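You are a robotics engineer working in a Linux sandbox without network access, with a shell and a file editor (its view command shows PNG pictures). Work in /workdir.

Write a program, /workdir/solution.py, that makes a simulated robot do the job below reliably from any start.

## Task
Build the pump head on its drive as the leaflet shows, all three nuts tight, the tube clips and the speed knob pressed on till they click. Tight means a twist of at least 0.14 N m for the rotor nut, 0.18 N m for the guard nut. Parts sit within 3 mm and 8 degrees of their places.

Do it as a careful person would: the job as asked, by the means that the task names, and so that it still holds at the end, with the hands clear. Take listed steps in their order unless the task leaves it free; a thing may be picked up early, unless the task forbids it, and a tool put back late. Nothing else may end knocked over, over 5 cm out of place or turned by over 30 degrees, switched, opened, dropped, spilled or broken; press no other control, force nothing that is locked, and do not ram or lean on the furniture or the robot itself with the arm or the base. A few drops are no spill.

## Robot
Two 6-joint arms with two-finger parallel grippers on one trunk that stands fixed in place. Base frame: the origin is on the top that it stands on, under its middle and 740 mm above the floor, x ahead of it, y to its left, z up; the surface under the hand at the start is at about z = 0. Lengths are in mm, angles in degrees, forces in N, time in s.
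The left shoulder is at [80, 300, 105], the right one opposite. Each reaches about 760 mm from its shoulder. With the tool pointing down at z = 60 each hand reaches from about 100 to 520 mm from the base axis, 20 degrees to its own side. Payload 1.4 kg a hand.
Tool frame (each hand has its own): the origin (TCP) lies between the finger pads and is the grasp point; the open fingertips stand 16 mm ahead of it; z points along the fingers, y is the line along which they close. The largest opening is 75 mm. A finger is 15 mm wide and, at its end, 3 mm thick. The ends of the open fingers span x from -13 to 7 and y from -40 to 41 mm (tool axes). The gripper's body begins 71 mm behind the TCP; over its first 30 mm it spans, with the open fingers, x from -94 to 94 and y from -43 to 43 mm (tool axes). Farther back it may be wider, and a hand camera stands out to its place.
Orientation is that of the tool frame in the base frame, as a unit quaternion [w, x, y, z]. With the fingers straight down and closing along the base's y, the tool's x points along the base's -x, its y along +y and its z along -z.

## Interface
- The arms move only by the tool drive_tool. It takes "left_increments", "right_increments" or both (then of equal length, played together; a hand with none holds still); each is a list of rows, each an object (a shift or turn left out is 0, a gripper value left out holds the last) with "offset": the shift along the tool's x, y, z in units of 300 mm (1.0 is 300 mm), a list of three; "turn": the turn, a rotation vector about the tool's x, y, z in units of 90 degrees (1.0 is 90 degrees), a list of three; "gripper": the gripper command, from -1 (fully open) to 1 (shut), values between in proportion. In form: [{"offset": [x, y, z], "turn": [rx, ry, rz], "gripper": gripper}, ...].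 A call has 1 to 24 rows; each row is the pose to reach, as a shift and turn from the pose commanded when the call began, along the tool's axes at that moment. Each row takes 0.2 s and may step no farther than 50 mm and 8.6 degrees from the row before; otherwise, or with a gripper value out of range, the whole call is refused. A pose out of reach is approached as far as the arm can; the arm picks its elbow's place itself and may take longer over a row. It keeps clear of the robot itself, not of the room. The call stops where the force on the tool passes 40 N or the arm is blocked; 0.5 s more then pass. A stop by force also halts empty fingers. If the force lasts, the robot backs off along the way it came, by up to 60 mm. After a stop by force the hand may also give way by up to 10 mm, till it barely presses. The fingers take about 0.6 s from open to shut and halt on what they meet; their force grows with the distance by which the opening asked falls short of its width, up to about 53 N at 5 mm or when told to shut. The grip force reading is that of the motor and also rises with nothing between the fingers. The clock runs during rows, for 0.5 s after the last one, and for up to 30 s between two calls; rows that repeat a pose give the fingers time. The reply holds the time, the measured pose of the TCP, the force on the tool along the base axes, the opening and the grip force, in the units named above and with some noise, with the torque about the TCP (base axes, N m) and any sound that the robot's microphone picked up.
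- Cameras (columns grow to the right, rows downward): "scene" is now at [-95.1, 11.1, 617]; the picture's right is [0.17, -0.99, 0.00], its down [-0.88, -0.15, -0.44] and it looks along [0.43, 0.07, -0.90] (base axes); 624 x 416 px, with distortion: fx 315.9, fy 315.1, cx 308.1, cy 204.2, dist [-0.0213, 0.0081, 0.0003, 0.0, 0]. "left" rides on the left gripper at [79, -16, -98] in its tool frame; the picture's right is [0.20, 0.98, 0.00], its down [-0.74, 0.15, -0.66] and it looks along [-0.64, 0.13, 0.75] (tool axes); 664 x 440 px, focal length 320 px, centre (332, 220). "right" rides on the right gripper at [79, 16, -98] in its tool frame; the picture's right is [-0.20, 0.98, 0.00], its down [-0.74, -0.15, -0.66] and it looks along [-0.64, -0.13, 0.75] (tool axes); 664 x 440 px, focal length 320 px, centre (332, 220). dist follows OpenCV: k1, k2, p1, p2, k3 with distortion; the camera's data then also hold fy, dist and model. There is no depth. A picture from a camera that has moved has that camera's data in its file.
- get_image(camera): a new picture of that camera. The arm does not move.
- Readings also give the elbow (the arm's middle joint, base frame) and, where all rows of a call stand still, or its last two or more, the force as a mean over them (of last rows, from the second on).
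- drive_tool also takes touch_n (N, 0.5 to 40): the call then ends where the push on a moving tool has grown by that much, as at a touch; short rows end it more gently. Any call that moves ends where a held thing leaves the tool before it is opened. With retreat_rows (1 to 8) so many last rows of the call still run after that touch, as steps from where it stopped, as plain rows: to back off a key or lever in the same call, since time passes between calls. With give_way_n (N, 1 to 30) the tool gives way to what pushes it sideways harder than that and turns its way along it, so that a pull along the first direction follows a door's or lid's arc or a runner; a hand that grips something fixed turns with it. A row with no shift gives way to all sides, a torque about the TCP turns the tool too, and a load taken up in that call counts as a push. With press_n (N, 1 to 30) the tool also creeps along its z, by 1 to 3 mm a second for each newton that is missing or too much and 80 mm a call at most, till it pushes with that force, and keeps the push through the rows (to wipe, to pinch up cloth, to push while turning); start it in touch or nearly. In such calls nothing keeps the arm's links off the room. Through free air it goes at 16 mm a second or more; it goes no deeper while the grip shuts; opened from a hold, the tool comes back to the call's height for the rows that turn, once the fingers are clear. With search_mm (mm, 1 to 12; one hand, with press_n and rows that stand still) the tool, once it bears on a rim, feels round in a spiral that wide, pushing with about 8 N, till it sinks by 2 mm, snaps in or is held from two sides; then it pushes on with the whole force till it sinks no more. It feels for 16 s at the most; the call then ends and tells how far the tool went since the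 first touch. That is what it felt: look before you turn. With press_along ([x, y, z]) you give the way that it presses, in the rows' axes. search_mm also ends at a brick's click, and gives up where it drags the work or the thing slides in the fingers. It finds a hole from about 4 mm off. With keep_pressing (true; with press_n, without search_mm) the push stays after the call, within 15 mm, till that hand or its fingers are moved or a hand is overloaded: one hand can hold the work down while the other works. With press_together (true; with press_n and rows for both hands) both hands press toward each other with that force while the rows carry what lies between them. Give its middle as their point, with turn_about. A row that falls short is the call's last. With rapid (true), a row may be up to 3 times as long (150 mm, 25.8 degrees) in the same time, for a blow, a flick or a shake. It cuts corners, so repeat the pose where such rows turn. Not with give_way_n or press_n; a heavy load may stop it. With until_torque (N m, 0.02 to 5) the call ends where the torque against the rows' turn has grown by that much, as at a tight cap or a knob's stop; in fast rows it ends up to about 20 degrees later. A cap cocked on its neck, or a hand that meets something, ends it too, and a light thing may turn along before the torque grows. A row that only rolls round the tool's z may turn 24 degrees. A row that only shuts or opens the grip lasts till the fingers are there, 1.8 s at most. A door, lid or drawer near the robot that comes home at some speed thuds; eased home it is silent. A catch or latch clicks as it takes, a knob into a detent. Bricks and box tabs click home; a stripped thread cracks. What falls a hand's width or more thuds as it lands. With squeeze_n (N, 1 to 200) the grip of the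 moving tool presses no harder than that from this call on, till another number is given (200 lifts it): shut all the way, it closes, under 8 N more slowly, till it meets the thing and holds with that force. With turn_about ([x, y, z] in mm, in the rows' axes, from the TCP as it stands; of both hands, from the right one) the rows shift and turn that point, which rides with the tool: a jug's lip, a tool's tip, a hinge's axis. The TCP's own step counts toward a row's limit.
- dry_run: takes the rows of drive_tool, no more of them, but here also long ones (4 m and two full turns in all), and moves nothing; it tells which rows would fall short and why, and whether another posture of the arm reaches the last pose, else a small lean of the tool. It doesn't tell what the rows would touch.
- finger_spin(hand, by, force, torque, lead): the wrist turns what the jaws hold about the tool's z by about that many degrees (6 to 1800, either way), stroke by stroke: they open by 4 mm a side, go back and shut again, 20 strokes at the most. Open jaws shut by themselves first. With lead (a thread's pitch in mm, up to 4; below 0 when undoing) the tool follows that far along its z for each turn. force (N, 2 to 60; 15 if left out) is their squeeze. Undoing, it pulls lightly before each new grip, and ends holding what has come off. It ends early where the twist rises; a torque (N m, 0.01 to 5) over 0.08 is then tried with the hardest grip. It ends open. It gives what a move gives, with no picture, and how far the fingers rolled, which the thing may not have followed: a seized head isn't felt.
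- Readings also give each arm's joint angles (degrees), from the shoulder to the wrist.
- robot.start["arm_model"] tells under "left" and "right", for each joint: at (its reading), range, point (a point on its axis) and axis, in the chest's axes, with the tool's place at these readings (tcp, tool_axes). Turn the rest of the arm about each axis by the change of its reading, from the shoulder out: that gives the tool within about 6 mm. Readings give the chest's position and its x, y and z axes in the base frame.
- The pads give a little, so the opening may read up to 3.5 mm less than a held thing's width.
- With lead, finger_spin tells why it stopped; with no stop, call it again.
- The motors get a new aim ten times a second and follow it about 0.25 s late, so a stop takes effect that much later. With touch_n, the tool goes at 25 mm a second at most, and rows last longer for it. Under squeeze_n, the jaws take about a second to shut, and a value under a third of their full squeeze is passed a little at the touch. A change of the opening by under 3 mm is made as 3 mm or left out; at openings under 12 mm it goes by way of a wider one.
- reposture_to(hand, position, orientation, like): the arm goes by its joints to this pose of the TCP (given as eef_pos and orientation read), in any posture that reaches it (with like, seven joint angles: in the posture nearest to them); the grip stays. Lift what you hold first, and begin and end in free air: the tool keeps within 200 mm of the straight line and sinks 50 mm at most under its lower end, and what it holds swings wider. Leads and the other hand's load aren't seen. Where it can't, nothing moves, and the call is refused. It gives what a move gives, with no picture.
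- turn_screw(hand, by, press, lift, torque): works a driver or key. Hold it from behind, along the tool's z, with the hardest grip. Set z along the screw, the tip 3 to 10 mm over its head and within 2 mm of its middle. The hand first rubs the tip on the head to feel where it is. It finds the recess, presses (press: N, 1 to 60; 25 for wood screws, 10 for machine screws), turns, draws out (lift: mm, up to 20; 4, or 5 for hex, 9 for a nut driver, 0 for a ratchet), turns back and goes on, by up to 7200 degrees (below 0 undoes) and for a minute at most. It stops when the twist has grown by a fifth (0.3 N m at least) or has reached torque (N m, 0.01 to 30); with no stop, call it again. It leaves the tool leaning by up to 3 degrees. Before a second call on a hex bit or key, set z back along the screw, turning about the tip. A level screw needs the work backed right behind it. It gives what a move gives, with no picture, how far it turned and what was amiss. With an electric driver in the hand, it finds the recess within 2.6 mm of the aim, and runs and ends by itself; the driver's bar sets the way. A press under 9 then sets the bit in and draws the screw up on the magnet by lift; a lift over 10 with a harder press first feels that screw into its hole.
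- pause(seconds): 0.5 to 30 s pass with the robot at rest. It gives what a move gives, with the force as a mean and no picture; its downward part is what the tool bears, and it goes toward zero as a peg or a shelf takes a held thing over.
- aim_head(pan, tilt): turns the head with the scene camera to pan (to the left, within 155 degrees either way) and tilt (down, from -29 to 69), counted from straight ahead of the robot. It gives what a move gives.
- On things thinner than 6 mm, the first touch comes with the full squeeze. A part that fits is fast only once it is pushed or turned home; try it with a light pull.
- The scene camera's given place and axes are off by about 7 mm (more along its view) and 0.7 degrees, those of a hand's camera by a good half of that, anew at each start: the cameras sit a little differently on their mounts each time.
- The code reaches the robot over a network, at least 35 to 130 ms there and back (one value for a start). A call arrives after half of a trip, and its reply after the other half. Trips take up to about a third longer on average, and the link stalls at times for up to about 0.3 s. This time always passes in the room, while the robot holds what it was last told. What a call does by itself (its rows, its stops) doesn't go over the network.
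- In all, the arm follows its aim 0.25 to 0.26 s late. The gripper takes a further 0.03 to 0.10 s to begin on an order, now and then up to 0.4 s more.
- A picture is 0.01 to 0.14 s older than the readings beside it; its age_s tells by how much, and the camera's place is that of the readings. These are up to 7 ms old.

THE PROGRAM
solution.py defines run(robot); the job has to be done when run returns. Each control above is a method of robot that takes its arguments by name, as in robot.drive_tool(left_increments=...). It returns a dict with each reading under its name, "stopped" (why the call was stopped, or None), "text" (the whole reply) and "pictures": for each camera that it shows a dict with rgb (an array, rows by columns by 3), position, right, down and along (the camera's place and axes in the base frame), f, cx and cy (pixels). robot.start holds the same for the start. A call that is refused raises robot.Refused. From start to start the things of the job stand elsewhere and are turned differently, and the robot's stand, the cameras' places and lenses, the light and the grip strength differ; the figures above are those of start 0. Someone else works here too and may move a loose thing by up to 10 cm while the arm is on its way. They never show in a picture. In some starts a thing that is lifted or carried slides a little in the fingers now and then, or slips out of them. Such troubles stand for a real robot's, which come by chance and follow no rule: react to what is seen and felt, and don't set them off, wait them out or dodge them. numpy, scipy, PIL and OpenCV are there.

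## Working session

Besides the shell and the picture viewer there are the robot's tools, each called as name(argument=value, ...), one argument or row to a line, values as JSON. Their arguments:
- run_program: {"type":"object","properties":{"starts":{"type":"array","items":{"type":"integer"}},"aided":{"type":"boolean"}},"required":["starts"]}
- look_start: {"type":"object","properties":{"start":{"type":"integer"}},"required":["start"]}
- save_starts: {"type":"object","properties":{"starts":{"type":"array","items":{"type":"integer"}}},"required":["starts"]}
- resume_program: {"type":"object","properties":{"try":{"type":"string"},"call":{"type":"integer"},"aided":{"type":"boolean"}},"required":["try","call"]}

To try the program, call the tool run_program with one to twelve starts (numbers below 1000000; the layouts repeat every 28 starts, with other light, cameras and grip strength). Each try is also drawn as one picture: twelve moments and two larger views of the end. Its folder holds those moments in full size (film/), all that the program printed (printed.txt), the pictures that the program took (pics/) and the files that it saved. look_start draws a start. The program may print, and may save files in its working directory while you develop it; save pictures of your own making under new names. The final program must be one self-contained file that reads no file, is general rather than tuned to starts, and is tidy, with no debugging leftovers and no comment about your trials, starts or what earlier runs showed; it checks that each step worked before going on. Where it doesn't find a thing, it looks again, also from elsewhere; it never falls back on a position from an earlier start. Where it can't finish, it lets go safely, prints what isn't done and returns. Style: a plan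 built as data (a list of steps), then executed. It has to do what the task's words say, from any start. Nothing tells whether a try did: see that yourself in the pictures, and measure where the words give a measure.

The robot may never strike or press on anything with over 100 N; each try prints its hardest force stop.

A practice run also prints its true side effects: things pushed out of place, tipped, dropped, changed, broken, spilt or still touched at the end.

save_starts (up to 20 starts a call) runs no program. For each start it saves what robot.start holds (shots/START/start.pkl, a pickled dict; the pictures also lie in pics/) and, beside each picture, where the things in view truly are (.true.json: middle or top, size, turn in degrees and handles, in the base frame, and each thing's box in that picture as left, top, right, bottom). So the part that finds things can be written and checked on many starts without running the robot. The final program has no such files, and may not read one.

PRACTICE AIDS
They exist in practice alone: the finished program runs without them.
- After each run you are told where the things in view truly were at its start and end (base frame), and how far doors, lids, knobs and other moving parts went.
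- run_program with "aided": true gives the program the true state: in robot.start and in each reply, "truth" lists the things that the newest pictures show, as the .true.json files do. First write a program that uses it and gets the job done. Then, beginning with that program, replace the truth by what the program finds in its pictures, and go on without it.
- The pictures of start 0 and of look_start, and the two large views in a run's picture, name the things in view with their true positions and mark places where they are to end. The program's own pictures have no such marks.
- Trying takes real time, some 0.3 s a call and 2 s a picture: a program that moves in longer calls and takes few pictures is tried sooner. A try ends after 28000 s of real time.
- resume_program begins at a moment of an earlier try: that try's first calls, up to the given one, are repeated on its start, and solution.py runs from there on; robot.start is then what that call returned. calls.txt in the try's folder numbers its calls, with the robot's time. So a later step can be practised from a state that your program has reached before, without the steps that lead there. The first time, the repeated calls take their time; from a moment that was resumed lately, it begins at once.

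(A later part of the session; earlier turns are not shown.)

```bash
cd /workdir; cat src/d_vision.py src/e_filter.py; cat dev/hooks.py dev/base.py dev/x6.py dev/lib.py
```

```text
# ---------------------------------------------------------------- matching shapes to pictures

Outline = namedtuple("Outline", "points pixels normals weights motion share")
Match = namedtuple("Match", "pose quality weakest information pull share")
BINS = 8
EDGE_NOISE = 0.9
DIRECTIONS = circle_points(0, 0, 0, 1, np.arange(0, 180, 15))[:, :2].T


def sample_image(image, pixels):
    pixels = np.asarray(pixels, np.float32)
    return cv2.remap(image, pixels, None, cv2.INTER_LINEAR, borderMode=cv2.BORDER_REPLICATE)


class Picture:
    """One picture. Poses and solids given to it are in its camera's frame."""

    def __init__(self, data):
        self.rgb = np.asarray(data["rgb"], np.float32)
        self.size = np.array(self.rgb.shape[1::-1])
        self.focal = np.array([data["f"], data.get("fy", data["f"])])
        self.middle = np.array([data["cx"], data["cy"]])
        self.distortion = np.array(data.get("dist", [0, 0]), float)[:2]
        axes = Rotation.from_matrix(np.array([data["right"], data["down"], data["along"]]).T).as_matrix()
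        self.given_pose = frame(axes, data["position"])
        smooth = cv2.GaussianBlur(self.rgb, (0, 0), 0.6)
        self.slopes = [cv2.Scharr(smooth, -1, *order, scale=1 / (32 * np.sqrt(3))) for order in ((1, 0), (0, 1))]
        self.grain = max(1.5, 2.2 * np.percentile(norm(np.concatenate(self.slopes, axis=2), axis=2), 35))
        self._maps = {}

    def project(self, points):
        flat = points[..., :2] / np.maximum(points[..., 2:], 1)
        square = np.minimum(np.sum(flat ** 2, axis=-1, keepdims=True), 3)
        return flat * (1 + square * (self.distortion[0] + square * self.distortion[1])) * self.focal + self.middle

    def rays(self, pixels):
        seen = flat = (np.asarray(pixels) - self.middle) / self.focal
        for _ in range(4):
            square = np.sum(flat ** 2, axis=-1, keepdims=True)
            flat = seen / (1 + square * (self.distortion[0] + square * self.distortion[1]))
        return np.concatenate([flat, np.ones_like(flat[..., :1])], axis=-1)

    def shows(self, points, border=3):
        pixels = self.project(points)
        return (points[..., 2] > 20) & np.all((pixels > border) & (pixels < self.size - 1 - border), axis=-1)

    def outline(self, shape, pose, blockers, limit=900):
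        """The visible edge samples of a shape, and how they move in the picture as the shape is twisted."""
        eye = inv(pose)[:3, 3]
        points, tangents, weights = shape.edges(eye)
        slant = norm(np.cross(tangents, unit(points - eye)), axis=1)
        chosen = np.flatnonzero((weights > 0) & (slant > 0.2))
        chosen = chosen[::len(chosen) // (2 * limit) + 1]
        chosen = chosen[~hidden(eye, points[chosen], shape.solids, -0.25)]
        whole = weights[chosen].sum()
        seen = apply(pose, points[chosen])
        chosen = chosen[self.shows(seen) & ~hidden(np.zeros(3), seen, blockers, 0.6)]
        points, tangents, weights = points[chosen], tangents[chosen], weights[chosen]
        pixels = self.project(apply(pose, points))
        steps = [np.eye(3)[i] + 0 * points for i in range(3)] + [np.radians(np.cross(axis, points)) for axis in np.eye(3)]
        motion = (self.project(apply(pose, points + 0.01 * np.array(steps + [tangents]))) - pixels) / 0.01
        normals = unit(motion[6])[:, ::-1] * (1, -1)
        length = np.minimum(norm(motion[6], axis=1) * shape.spacing / 2, 1)
        return Outline(points, pixels, normals, weights * length, motion[:6], weights.sum() / max(whole, 1e-9))

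    def nearest_edges(self, pixels, normals, reach):
        """For each sample the distance along its normal to the likeliest edge, and how clear that edge is."""
        steps = np.arange(-reach - 0.5, reach + 0.6, 0.5)
        tangents = normals[:, ::-1] * (1, -1)
        line = pixels[:, None] + normals[:, None] * steps[:, None]
        dx, dy = (sum(sample_image(slope, line + tangents[:, None] * k) for k in (-1, 0, 1)) / 3 for slope in self.slopes)
        across = norm(dx * normals[:, None, :1] + dy * normals[:, None, 1:], axis=2)
        along = norm(dx * tangents[:, None, :1] + dy * tangents[:, None, 1:], axis=2)[:, 1:-1]
        before, peak, after = across[:, :-2], across[:, 1:-1], across[:, 2:]
        crest = (peak >= before) & (peak > after)
        offsets = steps[1:-1] + crest * 0.25 * (before - after) / np.minimum(before - 2 * peak + after, -1e-6)
        clear = crest * peak ** 2 / (peak ** 2 + 5 * along ** 2 + self.grain ** 2)
        best = np.argmax(clear * peak ** 0.4 * np.exp(-1.2 * (offsets / reach) ** 2), axis=1)
        rows = np.arange(len(best))
        return offsets[rows, best], clear[rows, best]

    def edge_maps(self, blur):
        """How clearly edges of each direction run near each pixel; about zero on plain and on busy ground."""
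        if blur not in self._maps:
            if blur:
                self._maps[blur] = np.array([cv2.GaussianBlur(layer, (0, 0), blur) for layer in self.edge_maps(0)])
            else:
                dx, dy = self.slopes
                xx, xy, yy = (np.sum(a * b, axis=2) for a, b in ((dx, dx), (dx, dy), (dy, dy)))
                total = xx + yy + np.float32((1.5 * self.grain) ** 2)
                turns = np.arange(BINS, dtype=np.float32) * np.float32(np.pi / BINS)
                layers = np.array([((xx * c * c + 2 * xy * c * s + yy * s * s) / total) ** 3
                                   for c, s in zip(np.cos(turns), np.sin(turns))])
                self._maps[0] = layers - layers.mean(axis=0)
        return self._maps[blur]

    def support(self, outline, twists, blur):
        """How well the outline lies on edges after each of the twists."""
        some = slice(None, None, len(outline.weights) // 110 + 1)
        motion = outline.motion[:, some].astype(np.float32)
        pixels = outline.pixels[some].astype(np.float32) + np.tensordot(twists.astype(np.float32), motion, 1)
        pixels = np.clip(pixels + 0.5, 0, (self.size - 1).astype(np.float32)).astype(np.int32)
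        bins = np.round(heading(outline.normals[some]) * BINS / 180).astype(np.int32) % BINS
        index = (bins * self.size[1] + pixels[..., 1]) * self.size[0] + pixels[..., 0]
        return self.edge_maps(blur).ravel()[index] @ outline.weights[some] / outline.weights[some].sum()

    def search(self, outline, cov, keep=3):
        """The best few twists, well apart from each other, out of those that the covariance allows."""
        rng = np.random.default_rng(0)
        root = np.linalg.cholesky(cov + 1e-9 * np.eye(6))
        across = np.einsum("knc,nc->nk", outline.motion, outline.normals) @ root
        spreads, axes = np.linalg.eigh(across.T @ across / len(across))
        spreads, root = np.sqrt(np.maximum(spreads, 1e-9)), root @ axes
        blurs = [1.0, 2.0, 4.0]
        while len(blurs) > 1 and np.prod(np.maximum(3.5 * spreads / blurs[-2], 1)) < 4000:
            blurs.pop()
        count = int(np.clip(np.prod(np.maximum(3.5 * spreads / blurs[-1], 1)), 60, 12000))
        draws = rng.normal(size=(count, 6)) * np.where(spreads > blurs[-1] / 2, 1.2, 0)
        for blur in blurs[::-1] + [1.0]:
            scores = self.support(outline, draws @ root.T, blur) * np.exp(-0.015 * np.sum(draws ** 2, axis=1))
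            best = []
            while len(best) < (keep if blur == 1 else 4 * keep) and scores.max() > -1:
                best.append((scores.max(), draws[scores.argmax()]))
                scores[norm((draws - best[-1][1]) * spreads, axis=1) < 2 * blur] = -2
            jitter = rng.normal(size=(60, 1, 6)) * np.minimum(0.5 * blur / spreads, 0.5)
            jitter[0] = 0
            draws = (np.array([draw for _, draw in best]) + jitter).reshape(-1, 6)
        return [(score, root @ draw) for score, draw in best]

    def refine(self, shape, expected, cov, blockers, twist=np.zeros(6), reaches=(4, 3, 2, 2)):
        """Draws the shape's edges onto the picture's.

        The quality is the share of its edges that are found, the weakest that share for the worst direction of edges.
        The pull is the information times the twist still to go.
        """
        stiffness = inv(cov + 1e-8 * np.eye(6))
        for reach in reaches:
            pose = expected @ from_twist(twist)
            outline = self.outline(shape, pose, blockers)
            if len(outline.weights) < 15:
                return Match(pose, 0.0, 0.0, np.zeros((6, 6)), np.zeros(6), outline.share)
            offsets, clear = self.nearest_edges(outline.pixels, outline.normals, reach)
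            slope = np.einsum("knc,nc->nk", outline.motion, outline.normals)
            step = np.zeros(6)
            for _ in range(4):
                misses = offsets - slope @ step
                trust = outline.weights * clear ** 2 / (1 + (misses / (0.3 * reach)) ** 2) ** 2 / EDGE_NOISE ** 2
                information, pull = slope.T @ (slope * trust[:, None]), slope.T @ (trust * offsets)
                step = np.linalg.solve(information + stiffness, pull - stiffness @ twist)
            twist = twist + step
        found = clear * np.exp(-0.5 * (misses / 0.8) ** 2)
        facing = outline.weights[:, None] * (outline.normals @ DIRECTIONS) ** 6
        return Match(expected @ from_twist(twist), np.average(found, weights=outline.weights),
                     (found @ facing / (facing.sum(axis=0) + 1e-9)).min(), information, pull - information @ step, outline.share)

    def hole_agreement(self, shape, pose):
        """1 if the end of a shape that faces the camera shows a hole just as it should, -1 if not, 0 if no end shows."""
        for z, facing, has_hole in shape.ends:
            if facing * pose[:3, 2] @ unit(-apply(pose, (0, 0, z))) > 0.3:
                middle, ring = (sample_image(self.rgb, self.project(apply(pose, circle_points(0, 0, z, radius, np.arange(0, 360, 30))))[None])
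                                for radius in (1.2, 6))
                return 1 if (middle.mean() < 0.8 * np.median(ring.mean(axis=-1))) == has_hole else -1
        return 0

    def merit(self, shape, match):
        return match.quality + 0.08 * self.hole_agreement(shape, match.pose)

    def match(self, shape, guesses, blockers, keep=3):
        """Matches for the best of the guesses, each a pose with its covariance, the best first."""
        leads = []
        for pose, cov in guesses:
            outline = self.outline(shape, pose, blockers, 150)
            if len(outline.weights) >= 15:
                leads += [(score, pose, cov, twist) for score, twist in self.search(outline, cov, max(keep // len(guesses), 2))]
        leads.sort(key=lambda lead: -lead[0])
        matches = [(self.refine(shape, pose, cov, blockers, twist), pose, cov) for _, pose, cov, twist in leads[:keep]]
        return sorted(matches, key=lambda found: -self.merit(shape, found[0]))


# ---------------------------------------------------------------- estimating where everything truly is

STATES = 220


class Estimate(namedtuple("Estimate", "pose slope")):
    """A pose, and the twist in its own frame for a change of each of the filter's states."""

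    @classmethod
    def exact(cls, pose):
        return cls(pose, np.zeros((6, STATES)))

    def __matmul__(self, other):
        return Estimate(self.pose @ other.pose, adjoint(inv(other.pose)) @ self.slope + other.slope)

    def inverse(self):
        return Estimate(inv(self.pose), -adjoint(self.pose) @ self.slope)


def spread_in(pose, point, sigmas):
    """The covariance of twists in a pose's frame, for sigmas along its parent's axes and about one of its points."""
    carry = adjoint(inv(pose) @ shift(*apply(pose, point)))
    return carry @ np.diag(np.square(sigmas)) @ carry.T


def match_floor(pose, centre, radius):
    """The covariance of the errors that all edge samples of a match share. Size tells little of a small thing's distance."""
    centre = apply(pose, centre)
    view = Rotation.align_vectors(unit(centre), UP)[0].as_matrix()
    carry = adjoint(inv(pose) @ frame(view, centre))
    return carry @ np.diag(np.square([max(norm(centre) / 1300, 0.15)] * 2 + [norm(centre) / radius / 3]
                                     + [max(7 / radius, 0.1)] * 3)) @ carry.T


class Filter:
    """An iterated Kalman filter over the errors of the arms and cameras and the poses of the things."""

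    def __init__(self):
        self.mean, self.cov, self.used = np.zeros(STATES), np.zeros((STATES, STATES)), 0

    def add(self, sigmas, mean=0.0):
        block = slice(self.used, self.used + 6)
        self.used += 6
        self.renew(block, np.diag(np.square(sigmas)), mean)
        return block

    def renew(self, block, cov, mean=0.0):
        self.cov[block, :] = self.cov[:, block] = 0
        self.cov[block, block], self.mean[block] = cov, mean

    def copy(self):
        return self.mean.copy(), self.cov.copy()

    def restore(self, state):
        self.mean, self.cov = (part.copy() for part in state)

    def fade(self, block, share, sigmas):
        """Keeps a share of what is known of a passing error."""
        self.mean[block] *= share
        self.cov[block, :] *= share
        self.cov[:, block] *= share
        self.cov[block, block] += np.diag(np.square(sigmas)) * (1 - share ** 2)

    def rebase(self, block, estimate):
        """Makes a block stand for the error of an estimate."""
        change = np.eye(STATES)
        change[block] = estimate.slope
        self.cov, self.mean[block] = change @ self.cov @ change.T, 0

    def twist(self, block):
        slope = np.zeros((6, STATES))
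        slope[:, block] = np.eye(6)
        return Estimate(from_twist(self.mean[block]), slope)

    def spread(self, estimate):
        return estimate.slope @ self.cov @ estimate.slope.T

    def update(self, relation, pose, information, pull=np.zeros(6)):
        """Takes in that relation() was measured to be this pose."""
        before = self.mean.copy()
        for _ in range(3):
            estimate = relation()
            shared = self.cov @ estimate.slope.T
            gain = shared @ inv(np.eye(6) + information @ estimate.slope @ shared)
            miss = to_twist(inv(estimate.pose) @ pose) + estimate.slope @ (self.mean - before)
            self.mean = before + gain @ (information @ miss + pull)
        self.cov -= gain @ information @ shared.T
        self.cov = (self.cov + self.cov.T) / 2

    def take_match(self, relation, match, floor):
        """Takes in a match, which is no surer than the floor."""
        damping = inv(np.eye(6) + match.information @ floor)
        self.update(relation, match.pose, damping @ match.information, damping @ match.pull)


class Thing:
    """A thing on the bench, in a hand or on another thing, which is then its parent."""

    def __init__(self, filter_, name, kind):
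        self.filter, self.name, self.kind, self.shape = filter_, name, kind, kind.shape
        self.block = filter_.add(np.zeros(6))
        self.parent, self.anchor = None, None
        self.seen_close, self.seen_from, self.shunned, self.vain_hunts = False, None, [], 0
        self.sighting = self.lost_at = self.chances = None

    def within_parent(self):
        return Estimate.exact(self.anchor) @ self.filter.twist(self.block)

    def locate(self):
        return self.parent.locate() @ self.within_parent() if self.parent else self.within_parent()

    @property
    def small(self):
        return self.shape.radius < 25

    @property
    def known(self):
        return self.anchor is not None and getattr(self.parent, "known", True)

    @property
    def pose(self):
        return self.locate().pose

    @property
    def centre(self):
        return apply(self.pose, self.shape.centre)

    @property
    def outposts(self):
        """Some points spread over its outside."""
        corners = self.shape.corners
        return apply(self.pose, corners[np.linspace(0, len(corners) - 1, min(len(corners), 32)).astype(int)]) + UP

    def put(self, pose, sigmas, parent=None):
        """Starts afresh from a pose in the parent's frame."""
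        self.parent, self.anchor = parent, pose
        self.filter.renew(self.block, spread_in(pose, self.shape.centre, sigmas))

    def distrust(self):
        """Takes its place for a mere guess."""
        if self.seen_close and self.known:
            self.lost_at, self.chances = self.centre, None
        self.seen_close, self.sighting = False, None

    def forget(self):
        self.distrust()
        self.parent, self.anchor, self.shunned = None, None, []

    def sighted_again(self, pose):
        """Notes a pose at which it seems to lie, and tells whether it lay so at the last look."""
        before, self.sighting = self.pose if self.seen_close and self.known else self.sighting, pose
        if before is None:
            return False
        distances, angles = gap(before @ self.kind.turns, pose)
        return bool(np.any((distances < 6) & (angles < 16)))

    def set_loose(self):
        """Takes it to rest where it last was, or somewhere below."""
        self.hand_to(None)
        self.seen_from = self.centre + 500 * UP

    def hand_to(self, parent):
        estimate = parent.locate().inverse() @ self.locate() if parent else self.locate()
        self.filter.rebase(self.block, estimate)
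        self.parent, self.anchor = parent, estimate.pose

    def relabel(self, turn):
        """Takes a like turn of the thing for its pose."""
        estimate = self.within_parent() @ Estimate.exact(turn)
        self.filter.rebase(self.block, estimate)
        self.anchor = estimate.pose

    def loosen(self, sigmas, point=None):
        """Allows that it has moved by so much along its parent's axes, and turned so much about a point of its own."""
        point = self.shape.centre if point is None else point
        self.filter.cov[self.block, self.block] += spread_in(self.within_parent().pose, point, sigmas)

    def pin(self, pose, sigmas, point=None):
        """Takes in that it lies at a pose in its parent's frame, within the sigmas."""
        point = self.shape.centre if point is None else point
        self.filter.update(self.within_parent, pose, inv(spread_in(pose, point, sigmas)))
# development hooks, exec'd after the program's source
import pickle,time,os,sys,traceback
sys.path.insert(0,'/workdir/dev')
from mont import mont
np.set_printoptions(precision=2,suppress=True,linewidth=200)
DEV=type('D',(),dict(n=0,t=0,pic=0,truth=[],items=[],log=[],cur=None,bench=None,calls=0))
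def note(*a):
    with open('notes.txt','a') as f: print(f'[{DEV.calls} t{DEV.t:.0f} p{DEV.pic}]',*a,file=f)
_call=Link.call
def call(self,name,**k):
    r=_call(self,name,**k); DEV.calls+=1
    if 'time' in r: DEV.t=r['time']
    if DEV.t>LIMIT: raise KeyboardInterrupt('dev time limit')
    if r.get('truth'): DEV.truth=r['truth']
    DEV.log.append((name,k,{a:b for a,b in r.items() if a!='pictures'}))
    odd={a:b for a,b in r.items() if not any(a.endswith(e) for e in ('eef_pos','orientation','force','torque','opening','angles','elbow','z of','text','time','pictures','truth','tilt','chest position','chest axes','so far')) and b}
    if odd and name!='dry_run': note('REPLY',name,odd)
    return r
Link.call=call
def flush():
    p=DEV.cur
    if p is None: return
    im=cv2.resize((255*(p.rgb[:,:,::-1]/255)**.8).astype('u1'),None,fx=2,fy=2,interpolation=cv2.INTER_CUBIC)
    for uv,c in zip(DEV.items,itertools.cycle([(0,255,0),(255,0,255),(0,255,255),(255,255,0)])):
        for q in uv*2+.5: cv2.circle(im,tuple((q*16).astype(int)),11,c,-1,cv2.LINE_AA,4)
    cv2.imwrite(f'o{DEV.pic:03d}.jpg',im if p.size[0]==624 else im[::-1,::-1],[1,88]); DEV.items=[]; DEV.cur=None
_pic=Link.picture
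def picture(self,camera):
    flush(); p=_pic(self,camera); DEV.pic+=1; DEV.cur=p
    if DEV.bench is not None: pickle.dump((camera,p.rgb.astype('u1'),p.given_pose,p.focal,p.middle,p.distortion,snapshot(DEV.bench),DEV.truth),open(f'k{DEV.pic:03d}.pkl','wb')) if os.environ.get('KEEP','1')=='1' else 0
    return p
Link.picture=picture
def snapshot(b):
    f=b.filter; u=f.used; ref=lambda p: None if p is None else (p.hand if isinstance(p,Arm) else b.things.index(p))
    return dict(mean=f.mean[:u].copy(),cov=f.cov[:u,:u].astype('f8'),readings={k:v for k,v in b.link.readings.items() if k not in('pictures','truth')},stand=b.stand,
      arms=[{**{k:getattr(a,k) for k in('given_mount','command','lag','joints','barred','taken_at')},'held':ref(a.held),'grasp':a.grasp and tuple(a.grasp)} for a in b.arms],
      things=[(ref(t.parent),{k:v for k,v in vars(t).items() if k not in('filter','name','kind','shape','parent','block','shunned','chances')}) for t in b.things])
def restore(b,s):
    u=len(s['mean']); b.filter.mean[:u]=s['mean']; b.filter.cov[:u,:u]=s['cov']; b.stand=s['stand']
    de=lambda p: None if p is None else ([a for a in b.arms if a.hand==p][0] if isinstance(p,str) else b.things[p])
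    for t,(p,d) in zip(b.things,s['things']): vars(t).update(d); t.parent=de(p)
    for a,d in zip(b.arms,s['arms']): vars(a).update(d); a.held=de(d['held']); a.grasp=d['grasp'] and Grasp(*d['grasp'])
    b.link.readings={**b.link.readings,**s['readings']}
_tm=Filter.take_match
def take_match(self,relation,match,floor):
    c=getattr(DEV,'centre',np.zeros(3)); DEV.last=(match,to_twist(shift(*-c)@inv(relation().pose)@match.pose@shift(*c))); _tm(self,relation,match,floor)
Filter.take_match=take_match
def show(bench,shot,thing):
    if thing.known: DEV.items.append(shot.picture.outline(thing.shape,inv(shot.camera().pose)@thing.pose,bench.blockers(shot,thing.shape,thing.pose,[thing])).pixels)
_see=Bench.see
def see(self,shot,thing,*a,**k):
    DEV.last=None; DEV.centre=thing.shape.centre; r=_see(self,shot,thing,*a,**k)
    if r is not None: show(self,shot,thing); note('   see',shot.arm.hand[0] if shot.arm else 'h',thing.name,r,*((round(DEV.last[0].quality,2),round(DEV.last[0].share,2),DEV.last[1].round(1)) if DEV.last else ()))
    return r
Bench.see=see
_st=Bench.see_twice
def st(self,shots,thing):
    a=thing.within_parent().pose@shift(*thing.shape.centre); r=_st(self,shots,thing); show(self,shots[1],thing); note('   moved',to_twist(inv(a)@thing.within_parent().pose@shift(*thing.shape.centre)).round(1)); return r
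Bench.see_twice=st
_id=Bench.identify; _bg=Bench.best_guess; _lc=TopView.shows_colour
def bg(self,*a): r=_bg(self,*a); DEV.q=getattr(DEV,'q',[])+[r[0] and (a[1].name,round(float(r[0].quality),2),round(float(r[0].weakest),2),round(float(r[0].share),2),a[0].picture.hole_agreement(a[1].shape,r[0].pose))]; DEV.col=None; return r
def lc(self,*a): DEV.col=_lc(self,*a); return DEV.col
Bench.best_guess=bg; TopView.shows_colour=lc
def identify(self,shot,thing,*a,**k):
    DEV.q=[]; r=_id(self,shot,thing,*a,**k); show(self,shot,thing); note('   identify',thing.name,r,DEV.q,DEV.col,*((thing.centre.round(1),'tilt',angle_between(thing.pose[:3,2],UP).round()) if thing.known else ())); return r
Bench.identify=identify
_se=Bench.search
def search(self,shot):
    m=[t for t in self.things if not t.known]; r=_se(self,shot)
    for t in m: show(self,shot,t)
    note('   search',' '.join(f'{t.name}:'+(f'{t.centre[0]:.0f},{t.centre[1]:.0f}' if t.known else 'MISSING') for t in m)); return r
Bench.search=search
_init=Bench.__init__
def init(self,*a): _init(self,*a); DEV.bench=self
Bench.__init__=init
def checkpoint(name): pickle.dump((DEV.calls,DEV.pic,snapshot(DEV.bench)),open(f'cp_{name}.pkl','wb')); note('CHECKPOINT',name,DEV.calls,'cpu',round(time.process_time()))
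def finish(): flush(); pickle.dump(DEV.log,open('log.pkl','wb')); note('END cpu',round(time.process_time()))
NAMES={'pump drive':'drive','pump rotor':'rotor','rotor plate':'plate','roller':'roller','rotor nut':'brass nut','guard nut':'black nut','tube track':'track','rotor guard':'guard','speed knob':'knob','blue tube clip':'blue clip','red tube clip':'red clip','peg board':'board'}
START=int(os.getcwd().split('start')[-1]) if 'start' in os.getcwd() else -1
def judge(b,T,things=None):
    out=[]
    for t in things or b.things:
        tr=[x for x in T if NAMES.get(x['name']) and KINDS[NAMES[x['name']]] is t.kind]
        if not t.known: out.append(t.name.replace(' ','')+':-')
        elif tr:
            e=min(norm(t.centre[:2]-x['centre'][:2]) for x in tr); y=wrap(heading(t.pose[:3,0])-tr[0]['yaw'],t.kind.rests[0].period or 1) if t.shape.radius>25 else 0
            if e>18 or abs(y)>12: out.append(f"{t.name.replace(' ','').upper()}:{t.centre[0]:.0f},{t.centre[1]:.0f}y{y:.0f}")
        elif t.name in FIXTURES: out.append(f'{t.name}({t.pose[0,3]:.0f},{t.pose[1,3]:.0f},{heading(t.pose[:3,0]):.0f})')
    return ' '.join(out)
def tname(n): return [(t['centre'],t['yaw'],t['tilt']) for t in DEV.truth if t['name']==n]
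def begin(bench):
    get_bearings(bench); note('JUDGE',judge(bench,DEV.truth)); checkpoint('cal')
def state(tag,arm,home):
    note(tag,to_twist(inv(home)@(arm.held.pose if arm.held else arm.pose)),'F',arm.reading('force'),'M',arm.reading('wrist_torque'),'dq',arm.aim-arm.joints,'o',arm.opening)
real_run=run
def run(robot):
    try:
        if START in SPECIAL: bench=Bench(robot,PARTS); main(bench,bench.named,bench.drive)
        else: real_run(robot)
    except BaseException: note(traceback.format_exc()); print(traceback.format_exc()[-200:])
    finally:
        import resource; note('RSS',resource.getrusage(0).ru_maxrss//1024); checkpoint('end'); finish()
SPECIAL=()
LIMIT=3500
import glob,sys,pickle,json,time,os
sys.path.insert(0,'/workdir/dev')
for _f in sorted(glob.glob('/workdir/src/*.py')): exec(compile(open(_f).read(),_f,'exec'))
from mont import mont
np.set_printoptions(precision=2,suppress=True,linewidth=170)
NONE=np.zeros((0,FACES,4))
def draw(p,items,size=420,pad=14,flip=True):
    """items: (shape,pose,blockers)"""
    U=[p.outline(*it).pixels for it in items]; uv=np.concatenate(U)
    if not len(uv): uv=np.array([[0,0],p.size])
    lo=np.maximum(uv.min(0)-pad,0).astype(int);hi=np.minimum(uv.max(0)+pad,p.size).astype(int); s=size/(hi-lo).max()
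    im=cv2.resize((255*(p.rgb[lo[1]:hi[1],lo[0]:hi[0],::-1]/255)**.8).astype('u1'),None,fx=s,fy=s,interpolation=cv2.INTER_CUBIC)
    for u,c in zip(U,itertools.cycle([(0,255,0),(255,0,255),(0,255,255),(255,255,0)])):
        for q in (u-lo+.5)*s-.5: cv2.circle(im,tuple((q*16).astype(int)),12,c,-1,cv2.LINE_AA,4)
    return np.ascontiguousarray(im[::-1,::-1] if flip else im)
def label(im,t): cv2.putText(im,t,(3,16),0,.5,(0,0,255),2); return im
class _R:
    class Refused(Exception): pass
    def __init__(s,n=1): s.start=pickle.load(open(f'/workdir/shots/{n}/start.pkl','rb'))
def _hooks():
    s=open('/workdir/dev/hooks.py').read(); exec(s[s.index('def snapshot'):s.index('_tm=')],globals())
_hooks()
def load(run,k):
    """bench, arm, picture, truth as they were when picture k of a run was taken"""
    cam,rgb,G,f,m,dist,snap,truth=pickle.load(open(glob.glob(f'/workdir/runs/{run}*/k{k:03d}.pkl')[0],'rb'))
    p=Picture(dict(rgb=rgb,f=f[0],fy=f[1],cx=m[0],cy=m[1],dist=dist,right=G[:3,0],down=G[:3,1],along=G[:3,2],position=G[:3,3]))
    b=Bench(_R(),PARTS); restore(b,snap); arm=None
    if cam!='scene': arm=[a for a in b.arms if a.hand==cam][0]; arm.joints=joint_angles(cam,G@inv(arm.given_mount))
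    return b,arm,p,truth
```

```bash
cd /workdir; cat src/f_arm.py src/g_space.py
```

```text
# ---------------------------------------------------------------- the arms

class Setback(Exception):
    """An action has not worked out and is to be tried afresh."""


class DriveMoved(Setback):
    """The drive is not where it was."""


class FellShort(Setback):
    """The robot would not let an arm go all the way."""


OPEN = 75.0
ROW_STEP, ROW_TURN, ROWS = 46.0, 8.0, 24
PLAY = np.array([0.09, 0.07, 0.09, 0.12, 0.12, 0.15])
COMPLIANCE = np.array([0.72, 0.72, 0.72, 5.2, 5.2, 5.2])
TYPICAL_POSTURE = np.array([0.0, 25, 10, -40, 0, 0])
ARM_ERRORS = (((1, 1, 1, 2.7, 2.7, 2.7), 0), ((0, 0.03, 0.06, 0.1, 0.35, 0), (0, 0.04, 0.1, 0.17, 0.6, 0)),
              ((7, 5, 4, 0.5, 0.5, 0.1), 0), (PLAY, 0), ((3, 3, 3, 0.4, 0.4, 0.4), 0))
PRELOAD, GREATEST_LAG = np.array([0.7, 1.0, 1.3, 1.2, 1.0, 1.0]), 3.5


class Link:
    """The calls to the robot, and its newest readings."""

    def __init__(self, robot):
        self.robot, self.readings, self.sounds = robot, robot.start, []

    def call(self, name, **arguments):
        try:
            reply = getattr(self.robot, name)(**arguments)
        except self.robot.Refused as refusal:
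            raise Setback(f"{name} was refused: {refusal}") from refusal
        if "left_eef_pos" in reply:
            self.readings = reply
        if reply.get("heard"):
            self.sounds.append(str(reply["heard"]))
        return reply

    def picture(self, camera):
        return Picture(self.call("get_image", camera=camera)["pictures"][camera])


def paced(poses, speed):
    """Shares of a path for rows that start and end gently."""
    distances, angles = gap(poses[:-1], poses[1:])
    effort = np.r_[0, np.cumsum(np.maximum(distances / ROW_STEP, angles / ROW_TURN) + 1e-6)]
    steps = np.r_[0.5, np.ones(max(int(np.ceil(effort[-1] / speed - 0.9)), 0)), 0.4]
    return np.interp(np.cumsum(steps) / steps.sum() * effort[-1], effort, np.arange(len(poses)))


def along(path, places):
    return np.stack([np.interp(places, np.arange(len(path)), column) for column in np.transpose(path)], axis=-1)


class Arm:
    """One arm. Joint angles are those that it reads; poses are true ones, as far as the filter knows them."""

    def __init__(self, link, filter_, hand):
        self.link, self.filter, self.hand = link, filter_, hand
        self.offset, self.flex, self.base, self.play, self.mount = (filter_.add(*error) for error in ARM_ERRORS)
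        self.given_mount = inv(self.read_pose()) @ Picture(link.readings["pictures"][hand]).given_pose
        self.command, self.lag = self.read_pose(), np.zeros(6)
        self.joints = joint_angles(hand, self.command)
        self.held = self.grasp = self.taken_at = None
        self.barred = []

    def doubt(self):
        """Takes the arm's errors to be as uncertain as at first."""
        for block, (sigmas, _) in zip((self.offset, self.flex, self.base, self.play, self.mount), ARM_ERRORS):
            self.filter.renew(block, np.diag(np.square(sigmas)), self.filter.mean[block].copy())

    def reading(self, name):
        return self.link.readings[f"{self.hand}_{name}"]

    def read_pose(self):
        w, x, y, z = self.reading("orientation")
        return frame(Rotation.from_quat([x, y, z, w]).as_matrix(), self.reading("eef_pos"))

    @property
    def opening(self):
        return float(self.reading("opening"))

    @property
    def aim(self):
        """The joint angles at which the present command would come to rest in free air."""
        return joint_angles(self.hand, self.command) + self.lag

    def _error(self, joints):
        mean = self.filter.mean
        return mean[self.offset] + mean[self.play] + mean[self.flex] * gravity_torques(joints)

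    def _footing(self):
        base = shift(*arm_base(self.hand))
        return Estimate.exact(base) @ self.filter.twist(self.base) @ Estimate.exact(inv(base))

    def frames(self, joints):
        return self._footing().pose @ np.array(link_frames(self.hand, joints + self._error(joints)))

    def solve(self, poses, rounds=1):
        """The joint angles for poses; each round follows the arm's sag more closely."""
        true = joint_angles(self.hand, inv(self._footing().pose) @ poses)
        joints = true - self._error(TYPICAL_POSTURE)
        for _ in range(rounds):
            joints = true - self._error(joints)
        return joints

    def locate(self):
        frames = link_frames(self.hand, self.joints + self._error(self.joints))
        turns = np.array([adjoint(inv(frames[6]) @ frames[i])[:, 3 + JOINT_AXES[i]] for i in range(6)]).T
        slope = np.zeros((6, STATES))
        slope[:, self.offset] = slope[:, self.play] = turns
        slope[:, self.flex] = turns * gravity_torques(self.joints)
        return self._footing() @ Estimate(frames[6], slope)

    @property
    def pose(self):
        return self.frames(self.joints)[6]

    def lens(self):
        """The camera in the tool's frame."""
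        return Estimate.exact(self.given_mount) @ self.filter.twist(self.mount)

    def camera(self):
        return self.locate() @ self.lens()

    def picture(self):
        picture = self.link.picture(self.hand)
        self.joints = joint_angles(self.hand, picture.given_pose @ inv(self.given_mount))
        return picture

    def lose(self):
        thing, self.held = self.held, None
        thing.set_loose()
        return thing

    def balls(self, joints, opening, load=None):
        """Balls that fill the hand with its load, the wrist, and the forearm with the upper arm."""
        frames = self.frames(joints)
        hand = hand_balls(self.hand, opening)
        groups = [(6, hand if load is None else np.concatenate([hand, load]))] + list(LINK_BALLS.items())
        return [np.concatenate([apply(frames[link], balls[:, :3]),
                                np.broadcast_to(balls[:, 3:], frames.shape[1:-2] + (len(balls), 1))], axis=-1)
                for link, balls in groups]

    def _commands(self, rows):
        return tool_pose(self.hand, np.clip(np.asarray(rows) - self.lag, JOINT_LOW, JOINT_HIGH))

    def _increments(self, poses):
        twists = to_twist(inv(self.command) @ poses)
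        for before, turn in zip(twists[:, 3:], twists[1:, 3:]):
            if norm(turn) > 90 and turn @ before < 0:
                turn *= 1 - 360 / norm(turn)
        return [{"offset": (twist[:3] / 300).tolist(), "turn": (twist[3:] / 90).tolist()} for twist in twists]

    def admits(self, rows):
        """Asks the robot whether it would let the arm through these rows, and bars the first that it wouldn't."""
        rows = np.asarray(rows)[np.unique(np.linspace(0, len(rows) - 1, ROWS).round().astype(int))]
        increments = self._increments(self._commands(rows))
        objection = re.search(r"\(row (\d+): the arm would meet", self.link.call("dry_run", **{f"{self.hand}_increments": increments})["text"])
        if objection:
            self.barred.append(rows[int(objection.group(1)) - 1])
        return not objection

    def play_rows(self, rows, opening=None, **options):
        """Runs rows of joint angles; tells whether all of them ran. A row that falls short is a setback."""
        if joint_room(np.asarray(rows)).min() < -12:
            raise Setback("a move is out of the arm's reach")
        poses = self._commands(rows)
        for first in range(0, len(poses), ROWS):
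            some = poses[first:first + ROWS]
            increments = self._increments(some)
            if opening is not None:
                increments[0]["gripper"] = float(np.clip(1 - 2 * opening / OPEN, -1, 1))
            reply = self.link.call("drive_tool", **{f"{self.hand}_increments": increments}, **options)
            before, self.command = self.joints, some[-1]
            self.joints = joint_angles(self.hand, self.read_pose())
            self.filter.fade(self.play, 0.95 * np.exp(-np.abs(self.joints - before).max() / 15), PLAY)
            short = any("out of reach" in key for key in reply)
            if short or reply["stopped"]:
                self.command, self.lag = self.read_pose(), np.zeros(6)
            if short:
                self.barred.append(joint_angles(self.hand, some[-1]))
                raise FellShort("the arm fell short of a pose")
            if self.held and "left the tool" in str(reply["stopped"]):
                raise Setback(f"the {self.lose().name} has slipped out of the fingers")
            if reply["stopped"]:
                return False
        return True

    def rows_through(self, waypoints, speed=1.0):
        """Rows from the present aim through joint angles, slowing down at each of them."""
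        rows, start = [], self.aim
        for end in waypoints:
            path = np.linspace(start, end, 40)
            rows.extend(along(path, paced(tool_pose(self.hand, path), speed)))
            start = end
        return rows

    def move(self, waypoints, opening=None, speed=1.0):
        if not self.play_rows(self.rows_through(waypoints, speed), opening):
            raise Setback("the arm met something on its way")

    def line_rows(self, goal, step):
        """Rows on the straight way from the present aim to a pose."""
        start = self.frames(self.aim)[6]
        distance, angle = gap(start, goal)
        count = int(max(distance / step, angle / (ROW_TURN * min(step / 15, 1)))) + 1
        rows = self.solve(np.array([blend(start, goal, (i + 1) / count) for i in range(count)]))
        if joint_room(rows).min() < 0:
            raise Setback("a straight move is out of the arm's reach")
        return rows

    def slide(self, goal, step=12.0, opening=None):
        if not self.play_rows(self.line_rows(goal, step), opening):
            raise Setback("the hand met something")

    def rise(self, height):
        """Goes straight up by a height, or by as much of it as is in reach."""
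        poses = raised(self.pose, np.arange(3, height + 1, 3))
        in_reach = np.cumprod(joint_room(self.solve(poses)) > 1.5).sum()
        if in_reach:
            with suppress(FellShort):
                self.slide(poses[in_reach - 1], 12)

    def pushing(self, poses, force):
        """The joint angles to aim at for the soft arm to stay at poses while it pushes down with a force."""
        joints = self.solve(poses)
        frames = link_frames(self.hand, joints)
        torques = [np.sum(np.cross(frames[6][..., :3, 3] - link[..., :3, 3], -1e-3 * force * UP) * link[..., :3, axis], axis=-1)
                   for link, axis in zip(frames, JOINT_AXES)]
        return joints + COMPLIANCE * np.stack(torques, axis=-1)

    def grip(self, opening, squeeze=200):
        self.play_rows([self.aim], opening, squeeze_n=squeeze)

    def settle(self, goal, point=(0, 0, 8), tolerance=0.5, tries=4):
        """Comes down onto a pose with the friction of every joint taken up the same way, and learns what is left."""
        joints, above = self.solve(np.array([goal, raised(goal, 7)]))
        rise = np.nan_to_num(above - joints)
        preload = np.where(rise < -0.15, -1, 1) * np.maximum(np.abs(rise), PRELOAD)
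        if joint_room(joints) < 0:
            raise Setback("a pose is out of the arm's reach")
        for _ in range(tries):
            rows = self.rows_through([joints + preload], 0.5) + [joints + preload * share for share in (0.7, 0.45, 0.2, 0)]
            if not self.play_rows(rows):
                raise Setback("the hand met something")
            miss = apply(self.pose, point) - apply(goal, point)
            good = norm(miss * (1, 1, 0.4)) < tolerance and gap(self.pose, goal)[1] < 1.5 * tolerance
            self.lag = np.clip(self.lag + (self.joints - joints) * (1.0 if good else 0.85), -GREATEST_LAG, GREATEST_LAG)
            if good:
                break
        return miss


# ---------------------------------------------------------------- keeping clear

FAR = 40.0
TRAVEL_MARGIN = 12.0


def robot_shape():
    shape = Shape().column(0, 0, 57, 0, 14).column(0, 0, 48, 0, 35).column(0, 0, 36, 0, 150)
    for hand in SIDE:
        shape.column(*arm_base(hand)[:2], 58, 0, 140).block(*arm_base(hand)[:2], 76, 204, 0, 3)
    return shape


ROBOT = robot_shape()
HEAD = Shape().column(0, 0, 50, 150, 560).block(-50, 0, 170, 170, 530, 700)


def ball_gaps(first, second):
    """The least gap between two sets of balls, for each of the first's leading indices."""
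    distances = norm(first[..., :, None, :3] - second[..., None, :, :3], axis=-1)
    return (distances - first[..., :, None, 3] - second[..., None, :, 3]).min(axis=(-1, -2))


def body_balls(thing):
    """Small balls on a held thing's corners, in the tool's frame."""
    corners = thing.shape.corners
    corners = corners[np.unique((corners / 5).round(), axis=0, return_index=True)[1]]
    return np.c_[apply(thing.within_parent().pose, corners), np.full(len(corners), 1.5)]


class Space:
    """The bench with the solids on it and the other arm, as one arm has to keep clear of them."""

    def __init__(self, arm, bodies, other_balls):
        self.arm, self.other_balls = arm, other_balls
        self.bodies = []
        for shape, pose in bodies + [(ROBOT, np.eye(4)), (HEAD, np.eye(4))]:
            hulls = [apply(pose, hull) for hull in shape.hulls]
            low, high = np.array([hull.min(axis=0) for hull in hulls]), np.array([hull.max(axis=0) for hull in hulls])
            self.bodies.append((moved_solids(shape.solids, pose).astype(np.float32), low, high))

    def clearance(self, balls, far=FAR):
        """The least gap between any of the balls and the bench or a solid, for each leading index."""
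        flat = balls.reshape(-1, 4).astype(np.float32)
        gaps = np.minimum(flat[:, 2] - flat[:, 3], far)
        tops, bottoms = (flat[:, :3] + flat[:, 3:] + far).T.copy(), (flat[:, :3] - flat[:, 3:] - far).T.copy()
        for solids, low, high in self.bodies:
            near = np.flatnonzero(np.all((tops > low.min(axis=0)[:, None]) & (bottoms < high.max(axis=0)[:, None]), axis=0))
            for planes, solid_low, solid_high in zip(solids, low, high) if len(near) else ():
                some = near[np.all((tops[:, near] > solid_low[:, None]) & (bottoms[:, near] < solid_high[:, None]), axis=0)]
                beyond = np.maximum(flat[some, :3] @ planes[:, :3].T + planes[:, 3], -5).max(axis=1, initial=-5)
                boxed = norm(np.maximum(np.maximum(solid_low - flat[some, :3], flat[some, :3] - solid_high), 0), axis=1)
                gaps[some] = np.minimum(gaps[some], np.where(beyond > 0, np.maximum(beyond, boxed), beyond) - flat[some, 3])
        return gaps.reshape(balls.shape[:-1]).min(axis=-1)

    def room(self, joints, opening, load=None, far=FAR):
        """The clearance of the arm at each set of joint angles; below zero where it can't be."""
        room = np.full(joints.shape[:-1], -50.0)
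        fit = joint_room(joints) > 1.5
        for barred in self.arm.barred:
            fit &= np.abs(joints - barred).max(axis=-1) >= min(0.7 * np.abs(self.arm.aim - barred).max(), 6)
        if fit.any():
            hand, upper, forearm, wrist = self.arm.balls(joints[fit], opening, load)
            fingers, palm, camera, _ = np.split(hand, np.cumsum([2 * len(FINGER_BALLS), len(PALM_BALLS), 1]), axis=1)
            coarse = np.concatenate([fingers[:, ::3], palm, wrist], axis=1)
            limits = [self.clearance(np.concatenate([hand, wrist, forearm, upper[:, 3:]], axis=1), far),
                      ball_gaps(coarse, upper) - 18, ball_gaps(camera, upper) - 5,
                      ball_gaps(np.concatenate([coarse, camera, forearm], axis=1), self.other_balls) - 25]
            room[fit] = np.min(limits, axis=0)
        return room

    def route(self, goal, opening, load=None):
        """Joint angles to pass through from the present aim to the goal."""
        start, rng = self.arm.aim, np.random.default_rng(1)
        ends = np.array([start, goal])
        end_poses = self.arm.frames(ends)[6]
        end_room = self.room(ends, opening, load)
        if end_room[1] < -3:
            raise Setback("there is no room for the arm where it is to go")

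        def free(path):
            away = norm(self.arm.frames(path)[6][:, None, :3, 3] - end_poses[:, :3, 3], axis=-1)
            wanted = np.minimum((end_room - 1.5 + 0.25 * away).min(axis=1), TRAVEL_MARGIN)
            return self.room(path, opening, load, TRAVEL_MARGIN + 1) >= wanted

        lifted = [self.arm.solve(raised(end_poses, height)) for height in (30, 70, 120)]
        drawn_in = [ends + (0, -back, bend, -10, 0, 0) for back, bend in ((12, 0), (25, 10), (40, 25), (25, -15))]
        nodes = np.concatenate(lifted + drawn_in)
        for count in (0, 40, 200):
            middles = start + (goal - start) * rng.random((count, 1)) + (0, -15, 0, -15, 0, 0)
            nodes = np.concatenate([nodes, middles + rng.normal(size=(count, 6)) * (20, 15, 20, 20, 15, 30)])
            nodes = nodes[joint_room(nodes) > 2]
            nodes = nodes[free(nodes)] if len(nodes) else nodes
            way = self._shortest(np.concatenate([ends, nodes]), free)
            if way is not None:
                return way
        raise Setback("no free way was found for the arm")

    @staticmethod
    def _shortest(nodes, free):
        """The shortest free way from the first node to the second, checking only the edges that it would use."""
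        sweeps = norm((nodes[:, None] - nodes) * (7, 7, 6, 4, 3, 2.5), axis=-1)
        costs, checked = sweeps + 60, set()
        while len(checked) < 120:
            lengths, before = dijkstra(costs, indices=0, return_predecessors=True)
            if not np.isfinite(lengths[1]):
                return None
            way = [1]
            while way[0]:
                way.insert(0, before[way[0]])
            for edge in zip(way, way[1:]):
                if edge not in checked:
                    checked.add(edge)
                    if not free(np.linspace(*nodes[list(edge)], int(sweeps[edge] / 12) + 2)).all():
                        costs[edge] = np.inf
                        break
            else:
                return nodes[way[1:]]
        return None
```

```bash
cd /workdir; cat src/j_carry.py; sed -n 1,30p src/a_geometry.py; grep -n "note(\|checkpoint(" src/*.py | wc -l; python -m pyflakes --version; python -m pylint --version
```

```text
# ---------------------------------------------------------------- choosing grasps

Site = namedtuple("Site", "pose heights gaps tipping cost")
Hold = namedtuple("Hold", "cost turn gap lean")
Leg = namedtuple("Leg", "arm grasp take put site skew", defaults=[0])
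LIFT = (0, 5, 20, 45)
LEG_COST = 25.0
GAPS = (7, 3, 1.5)
FIRM_WIDTH = 6.0
LOWEST = np.array([(87, 0, -108, 19), (-84, 0, -46, 11), (4, 0, 12, 1.5), (-4, 0, 12, 1.5)])


def posture_costs(arm, poses, heights):
    """Costs of tool poses that are left straight upward, from the joints' room and the bench top alone."""
    above = (apply(poses, LOWEST[:, :3])[..., 2] - LOWEST[:, 3]).min(axis=-1)
    clear, room = (above > 0.8) & (poses[..., 2, 2] < -0.3), np.zeros(above.shape)
    room[clear] = joint_room(arm.solve(raised(poses[clear], np.array([[0], [heights[-1]]])), 0)).min(axis=0)
    tilt = np.degrees(np.arctan2(-poses[..., 2, 0], -poses[..., 2, 2]))
    costs = (np.maximum(16 - room, 0) ** 2 / 25 + np.maximum(8 - room, 0) ** 2 + ((tilt - 10) / 16) ** 2
             + (np.degrees(poses[..., 2, 1]) / 8) ** 2)
    return np.where(room > 2, costs, np.inf)


def crowding_costs(space, poses, heights, opening):
    room = space.room(space.arm.solve(raised(poses[None], np.array(heights, float)[:, None])), opening, far=10)
    costs = 12 * np.exp((0.8 - room[1:].min(axis=0)) / 2) + 3 * np.exp((0.8 - room[0]) / 1.5) + 40 * np.maximum(0.5 - room.min(axis=0), 0)
    return np.where(room.min(axis=0) > -1.5, costs, np.inf)


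def best_hold(space, site, turns, grasp_pose, width):
    """The best of a thing's like turns for a grasp at a site, and how far the fingers can open there."""
    poses = site.pose @ turns @ grasp_pose
    costs = posture_costs(space.arm, poses, site.heights)
    some = np.argsort(costs)[:np.isfinite(costs).sum()]
    best = Hold(np.inf, None, 0, 0)
    for extra, gap_ in enumerate(site.gaps):
        some = some[costs[some] + 4 * extra < best.cost]
        if len(some):
            total = costs[some] + 4 * extra + crowding_costs(space, poses[some], site.heights, min(width + 2 * gap_, OPEN))
            if total.min() < best.cost:
                best = Hold(total.min(), turns[some[total.argmin()]], gap_, 0)
    return best


class CarryPlanner:
    """Finds the grasps that bring a thing from one site to another, by way of resting sites if need be.

    The last site is the seat, for which a grasp on a mere pin isn't firm enough.
    """

    def __init__(self, bench, thing, sites):
        self.kind, self.sites = thing.kind, sites
        self.spaces = [bench.space(arm, [thing], alone=True) for arm in bench.arms]
        grasps_ = self.kind.grasps
        self.own_costs = np.array([grasp.cost for grasp in grasps_], float)
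        poses = np.array([grasp.pose for grasp in grasps_])
        self.costs = np.array([[posture_costs(arm, site.pose @ self.kind.turns[:, None] @ poses, site.heights).min(axis=0)
                                for arm in bench.arms] for site in sites])
        self.costs[-1][:, [grasp.width < FIRM_WIDTH for grasp in grasps_]] = np.inf
        self.extra = np.zeros(self.costs.shape)
        for arm, shunned in thing.shunned:
            distances, angles = gap(shunned, sites[0].pose @ self.kind.turns[:, None] @ poses)
            self.extra[0, bench.arms.index(arm)] += 12 * np.exp(-(distances / 6 + angles / 15).min(axis=0))
        self.costs += self.extra
        self.holds = {}
        index = {(tuple(apply(grasp.pose, (0, 10, 0)).round(2) - grasp.pose[:3, 3].round(2)), tuple(grasp.point),
                  round(norm(grasp.pose[:3, 3] - grasp.point)), grasp.tilt): i for i, grasp in enumerate(grasps_)}
        self.leaned = {lean: np.array([index.get(key[:3] + (wrap(key[3] + lean),), i) for key, i in index.items()])
                       for lean in (0, -10, 10, -20, 20, -30, 30)}

    def _put_costs(self):
        """For each site, arm and grasp the cost of letting go there, and the lean with which the thing is let go."""
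        leans = np.array(list(self.leaned))
        tipping = np.array([site.tipping for site in self.sites])[:, None, None]
        costs = np.array([np.where(abs(lean) <= tipping, self.costs[:, :, others] + abs(lean) / 5, np.inf)
                          for lean, others in self.leaned.items()])
        return costs.min(axis=0) + self.own_costs, leans[costs.argmin(axis=0)]

    def _check(self, key):
        site, arm, index = key
        grasp = self.kind.grasps[index]
        self.holds[key] = best_hold(self.spaces[arm], self.sites[site], self.kind.turns, grasp.pose, grasp.width)
        self.costs[key] = self.holds[key].cost + self.extra[key]

    def first_leg(self):
        """The first leg of the cheapest way and that way's cost; clearances are checked only where it leads."""
        while True:
            put, leans = self._put_costs()
            count = len(self.sites)
            legs = (self.costs.reshape(count, 1, -1) + put.reshape(1, count, -1))
            weights = legs.min(axis=2) + LEG_COST + np.array([site.cost for site in self.sites])
            lengths, before = dijkstra(weights, indices=0, return_predecessors=True)
            if not np.isfinite(lengths[-1]):
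                return None, np.inf
            way = [count - 1]
            while way[0]:
                way.insert(0, before[way[0]])
            keys = []
            for source, target in zip(way, way[1:]):
                arm, index = np.unravel_index(legs[source, target].argmin(), put.shape[1:])
                lean = leans[target, arm, index]
                keys.append(((source, arm, index), (target, arm, self.leaned[lean][index]), lean))
            unchecked = [key for take, put_, _ in keys for key in (take, put_) if key not in self.holds]
            if not unchecked:
                take, put_, lean = keys[0]
                return Leg(self.spaces[take[1]].arm, take[2], self.holds[take], self.holds[put_]._replace(lean=lean),
                           self.sites[put_[0]]), lengths[-1]
            for key in unchecked:
                self._check(key)


def resting_sites(bench, thing):
    """Free places among the things where a thing may be put down to be grasped afresh, in each way that it can rest."""
    def cells(points):
        return cv2.convexHull(np.int32((points - GRID[0, 0])[:, 1::-1] / CELL))

    standing = hulls_of([(other.shape, other.pose) for other in bench.placed() if other.name != "rack"] + [(ROBOT, np.eye(4))])
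    floor = cv2.fillConvexPoly(np.zeros(GRID.shape[:2], np.uint8), cells(np.concatenate(standing)), 1)
    floor = cv2.dilate(floor, np.ones((21, 21)))
    for hull in hulls_of(bench.bodies([thing]) + [(ROBOT, np.eye(4))]):
        if hull[:, 2].min() < 100:
            cv2.fillConvexPoly(floor, cells(hull), 0)
    room = np.where(GRID[..., 0] > 110, CELL * cv2.distanceTransform(floor, cv2.DIST_L2, 5) - thing.shape.radius, 0)
    left, right = (norm(GRID - arm_base(hand) * (1, 1, 0), axis=-1) for hand in SIDE)
    cramped = np.maximum(200 - np.minimum(np.minimum(left, right), norm(GRID, axis=-1) + 30), 0)
    sites = []
    for reaches in (left, right, np.maximum(left, right) - 90, np.maximum(left, right) - 90):
        costs = np.where(room > 12, np.abs(reaches - 270) / 15 + np.maximum(70 - room, 0) / 6 + cramped / 3, np.inf)
        if np.isfinite(costs.min()):
            spot = GRID[np.unravel_index(costs.argmin(), costs.shape)]
            room = np.where(norm(GRID - spot, axis=-1) < 60, 0, room)
            sites += [Site(shift(*spot) @ rot_z(yaw) @ resting(thing.shape, rest.turn), LIFT, GAPS, rest.tipping, rest.cost)
                      for rest in thing.kind.rests if rest.cost is not None for yaw in np.arange(0, max(rest.period, 1), 30)]
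    return sites


def present_hold(space, site):
    """The best way to bring the held thing to a site, as it now sits in the fingers."""
    arm = space.arm
    return best_hold(space, site, arm.held.kind.turns, inv(arm.held.within_parent().pose), arm.grasp.width)


def unloading(bench, arm):
    """A leg that brings the held thing to the best resting site, for a grasp that has not come out as planned."""
    space = bench.space(arm, alone=True)
    legs = [Leg(arm, None, None, present_hold(space, site), site) for site in resting_sites(bench, arm.held)]
    legs = [leg for leg in legs if np.isfinite(leg.put.cost)]
    if not legs:
        raise Setback(f"there is no place to put the {arm.held.name} down")
    return min(legs, key=lambda leg: leg.put.cost + leg.site.cost)


def skewed(thing, skew):
    """A thing's pose after a turn on the spot."""
    return shift(*thing.centre) @ rot_z(skew) @ shift(*-thing.centre) @ thing.pose


def next_leg(bench, thing, end):
    """The first leg of the best way to a site. As a last resort the fingers come askew and turn the thing as they shut."""
    def plan(skew, rests):
        start = Site(skewed(thing, skew), LIFT, (5 + abs(skew) / 5,) if skew else GAPS, 0, 0)
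        leg, cost = CarryPlanner(bench, thing, [start, *rests, end]).first_leg()
        return cost + 1.5 * abs(skew), leg and leg._replace(skew=skew)

    best = plan(0, [])
    if best[0] > 2 * LEG_COST + 8:
        rests = resting_sites(bench, thing)
        for skew in (0, 20, -20, 40, -40):
            if not skew or best[0] > 5 * LEG_COST + abs(skew):
                best = min(best, plan(skew, rests), key=lambda option: option[0])
    note("cost", np.round(best[0]))
    return best[1]
"""Builds the dosing pump's head on its drive.

The head camera surveys the bench, the hand cameras fit models of the parts to their edges, and a Kalman filter
learns from these fits how far the arms' readings lie from the truth. Lengths are in mm, angles in degrees.
"""
import itertools
import re
from collections import namedtuple
from contextlib import suppress
from functools import lru_cache

import cv2
import numpy as np
from scipy.sparse.csgraph import dijkstra
from scipy.spatial import ConvexHull
from scipy.spatial.transform import Rotation

# ---------------------------------------------------------------- geometry

norm = np.linalg.norm
inv = np.linalg.inv
UP = np.array([0.0, 0.0, 1.0])


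def unit(v):
    return v / np.maximum(norm(v, axis=-1, keepdims=True), 1e-9)


def spin(axis, angle):
    """Poses turned about a coordinate axis, one for each angle."""
17
python3.13: No module named pyflakes
python3.13: No module named pylint
```

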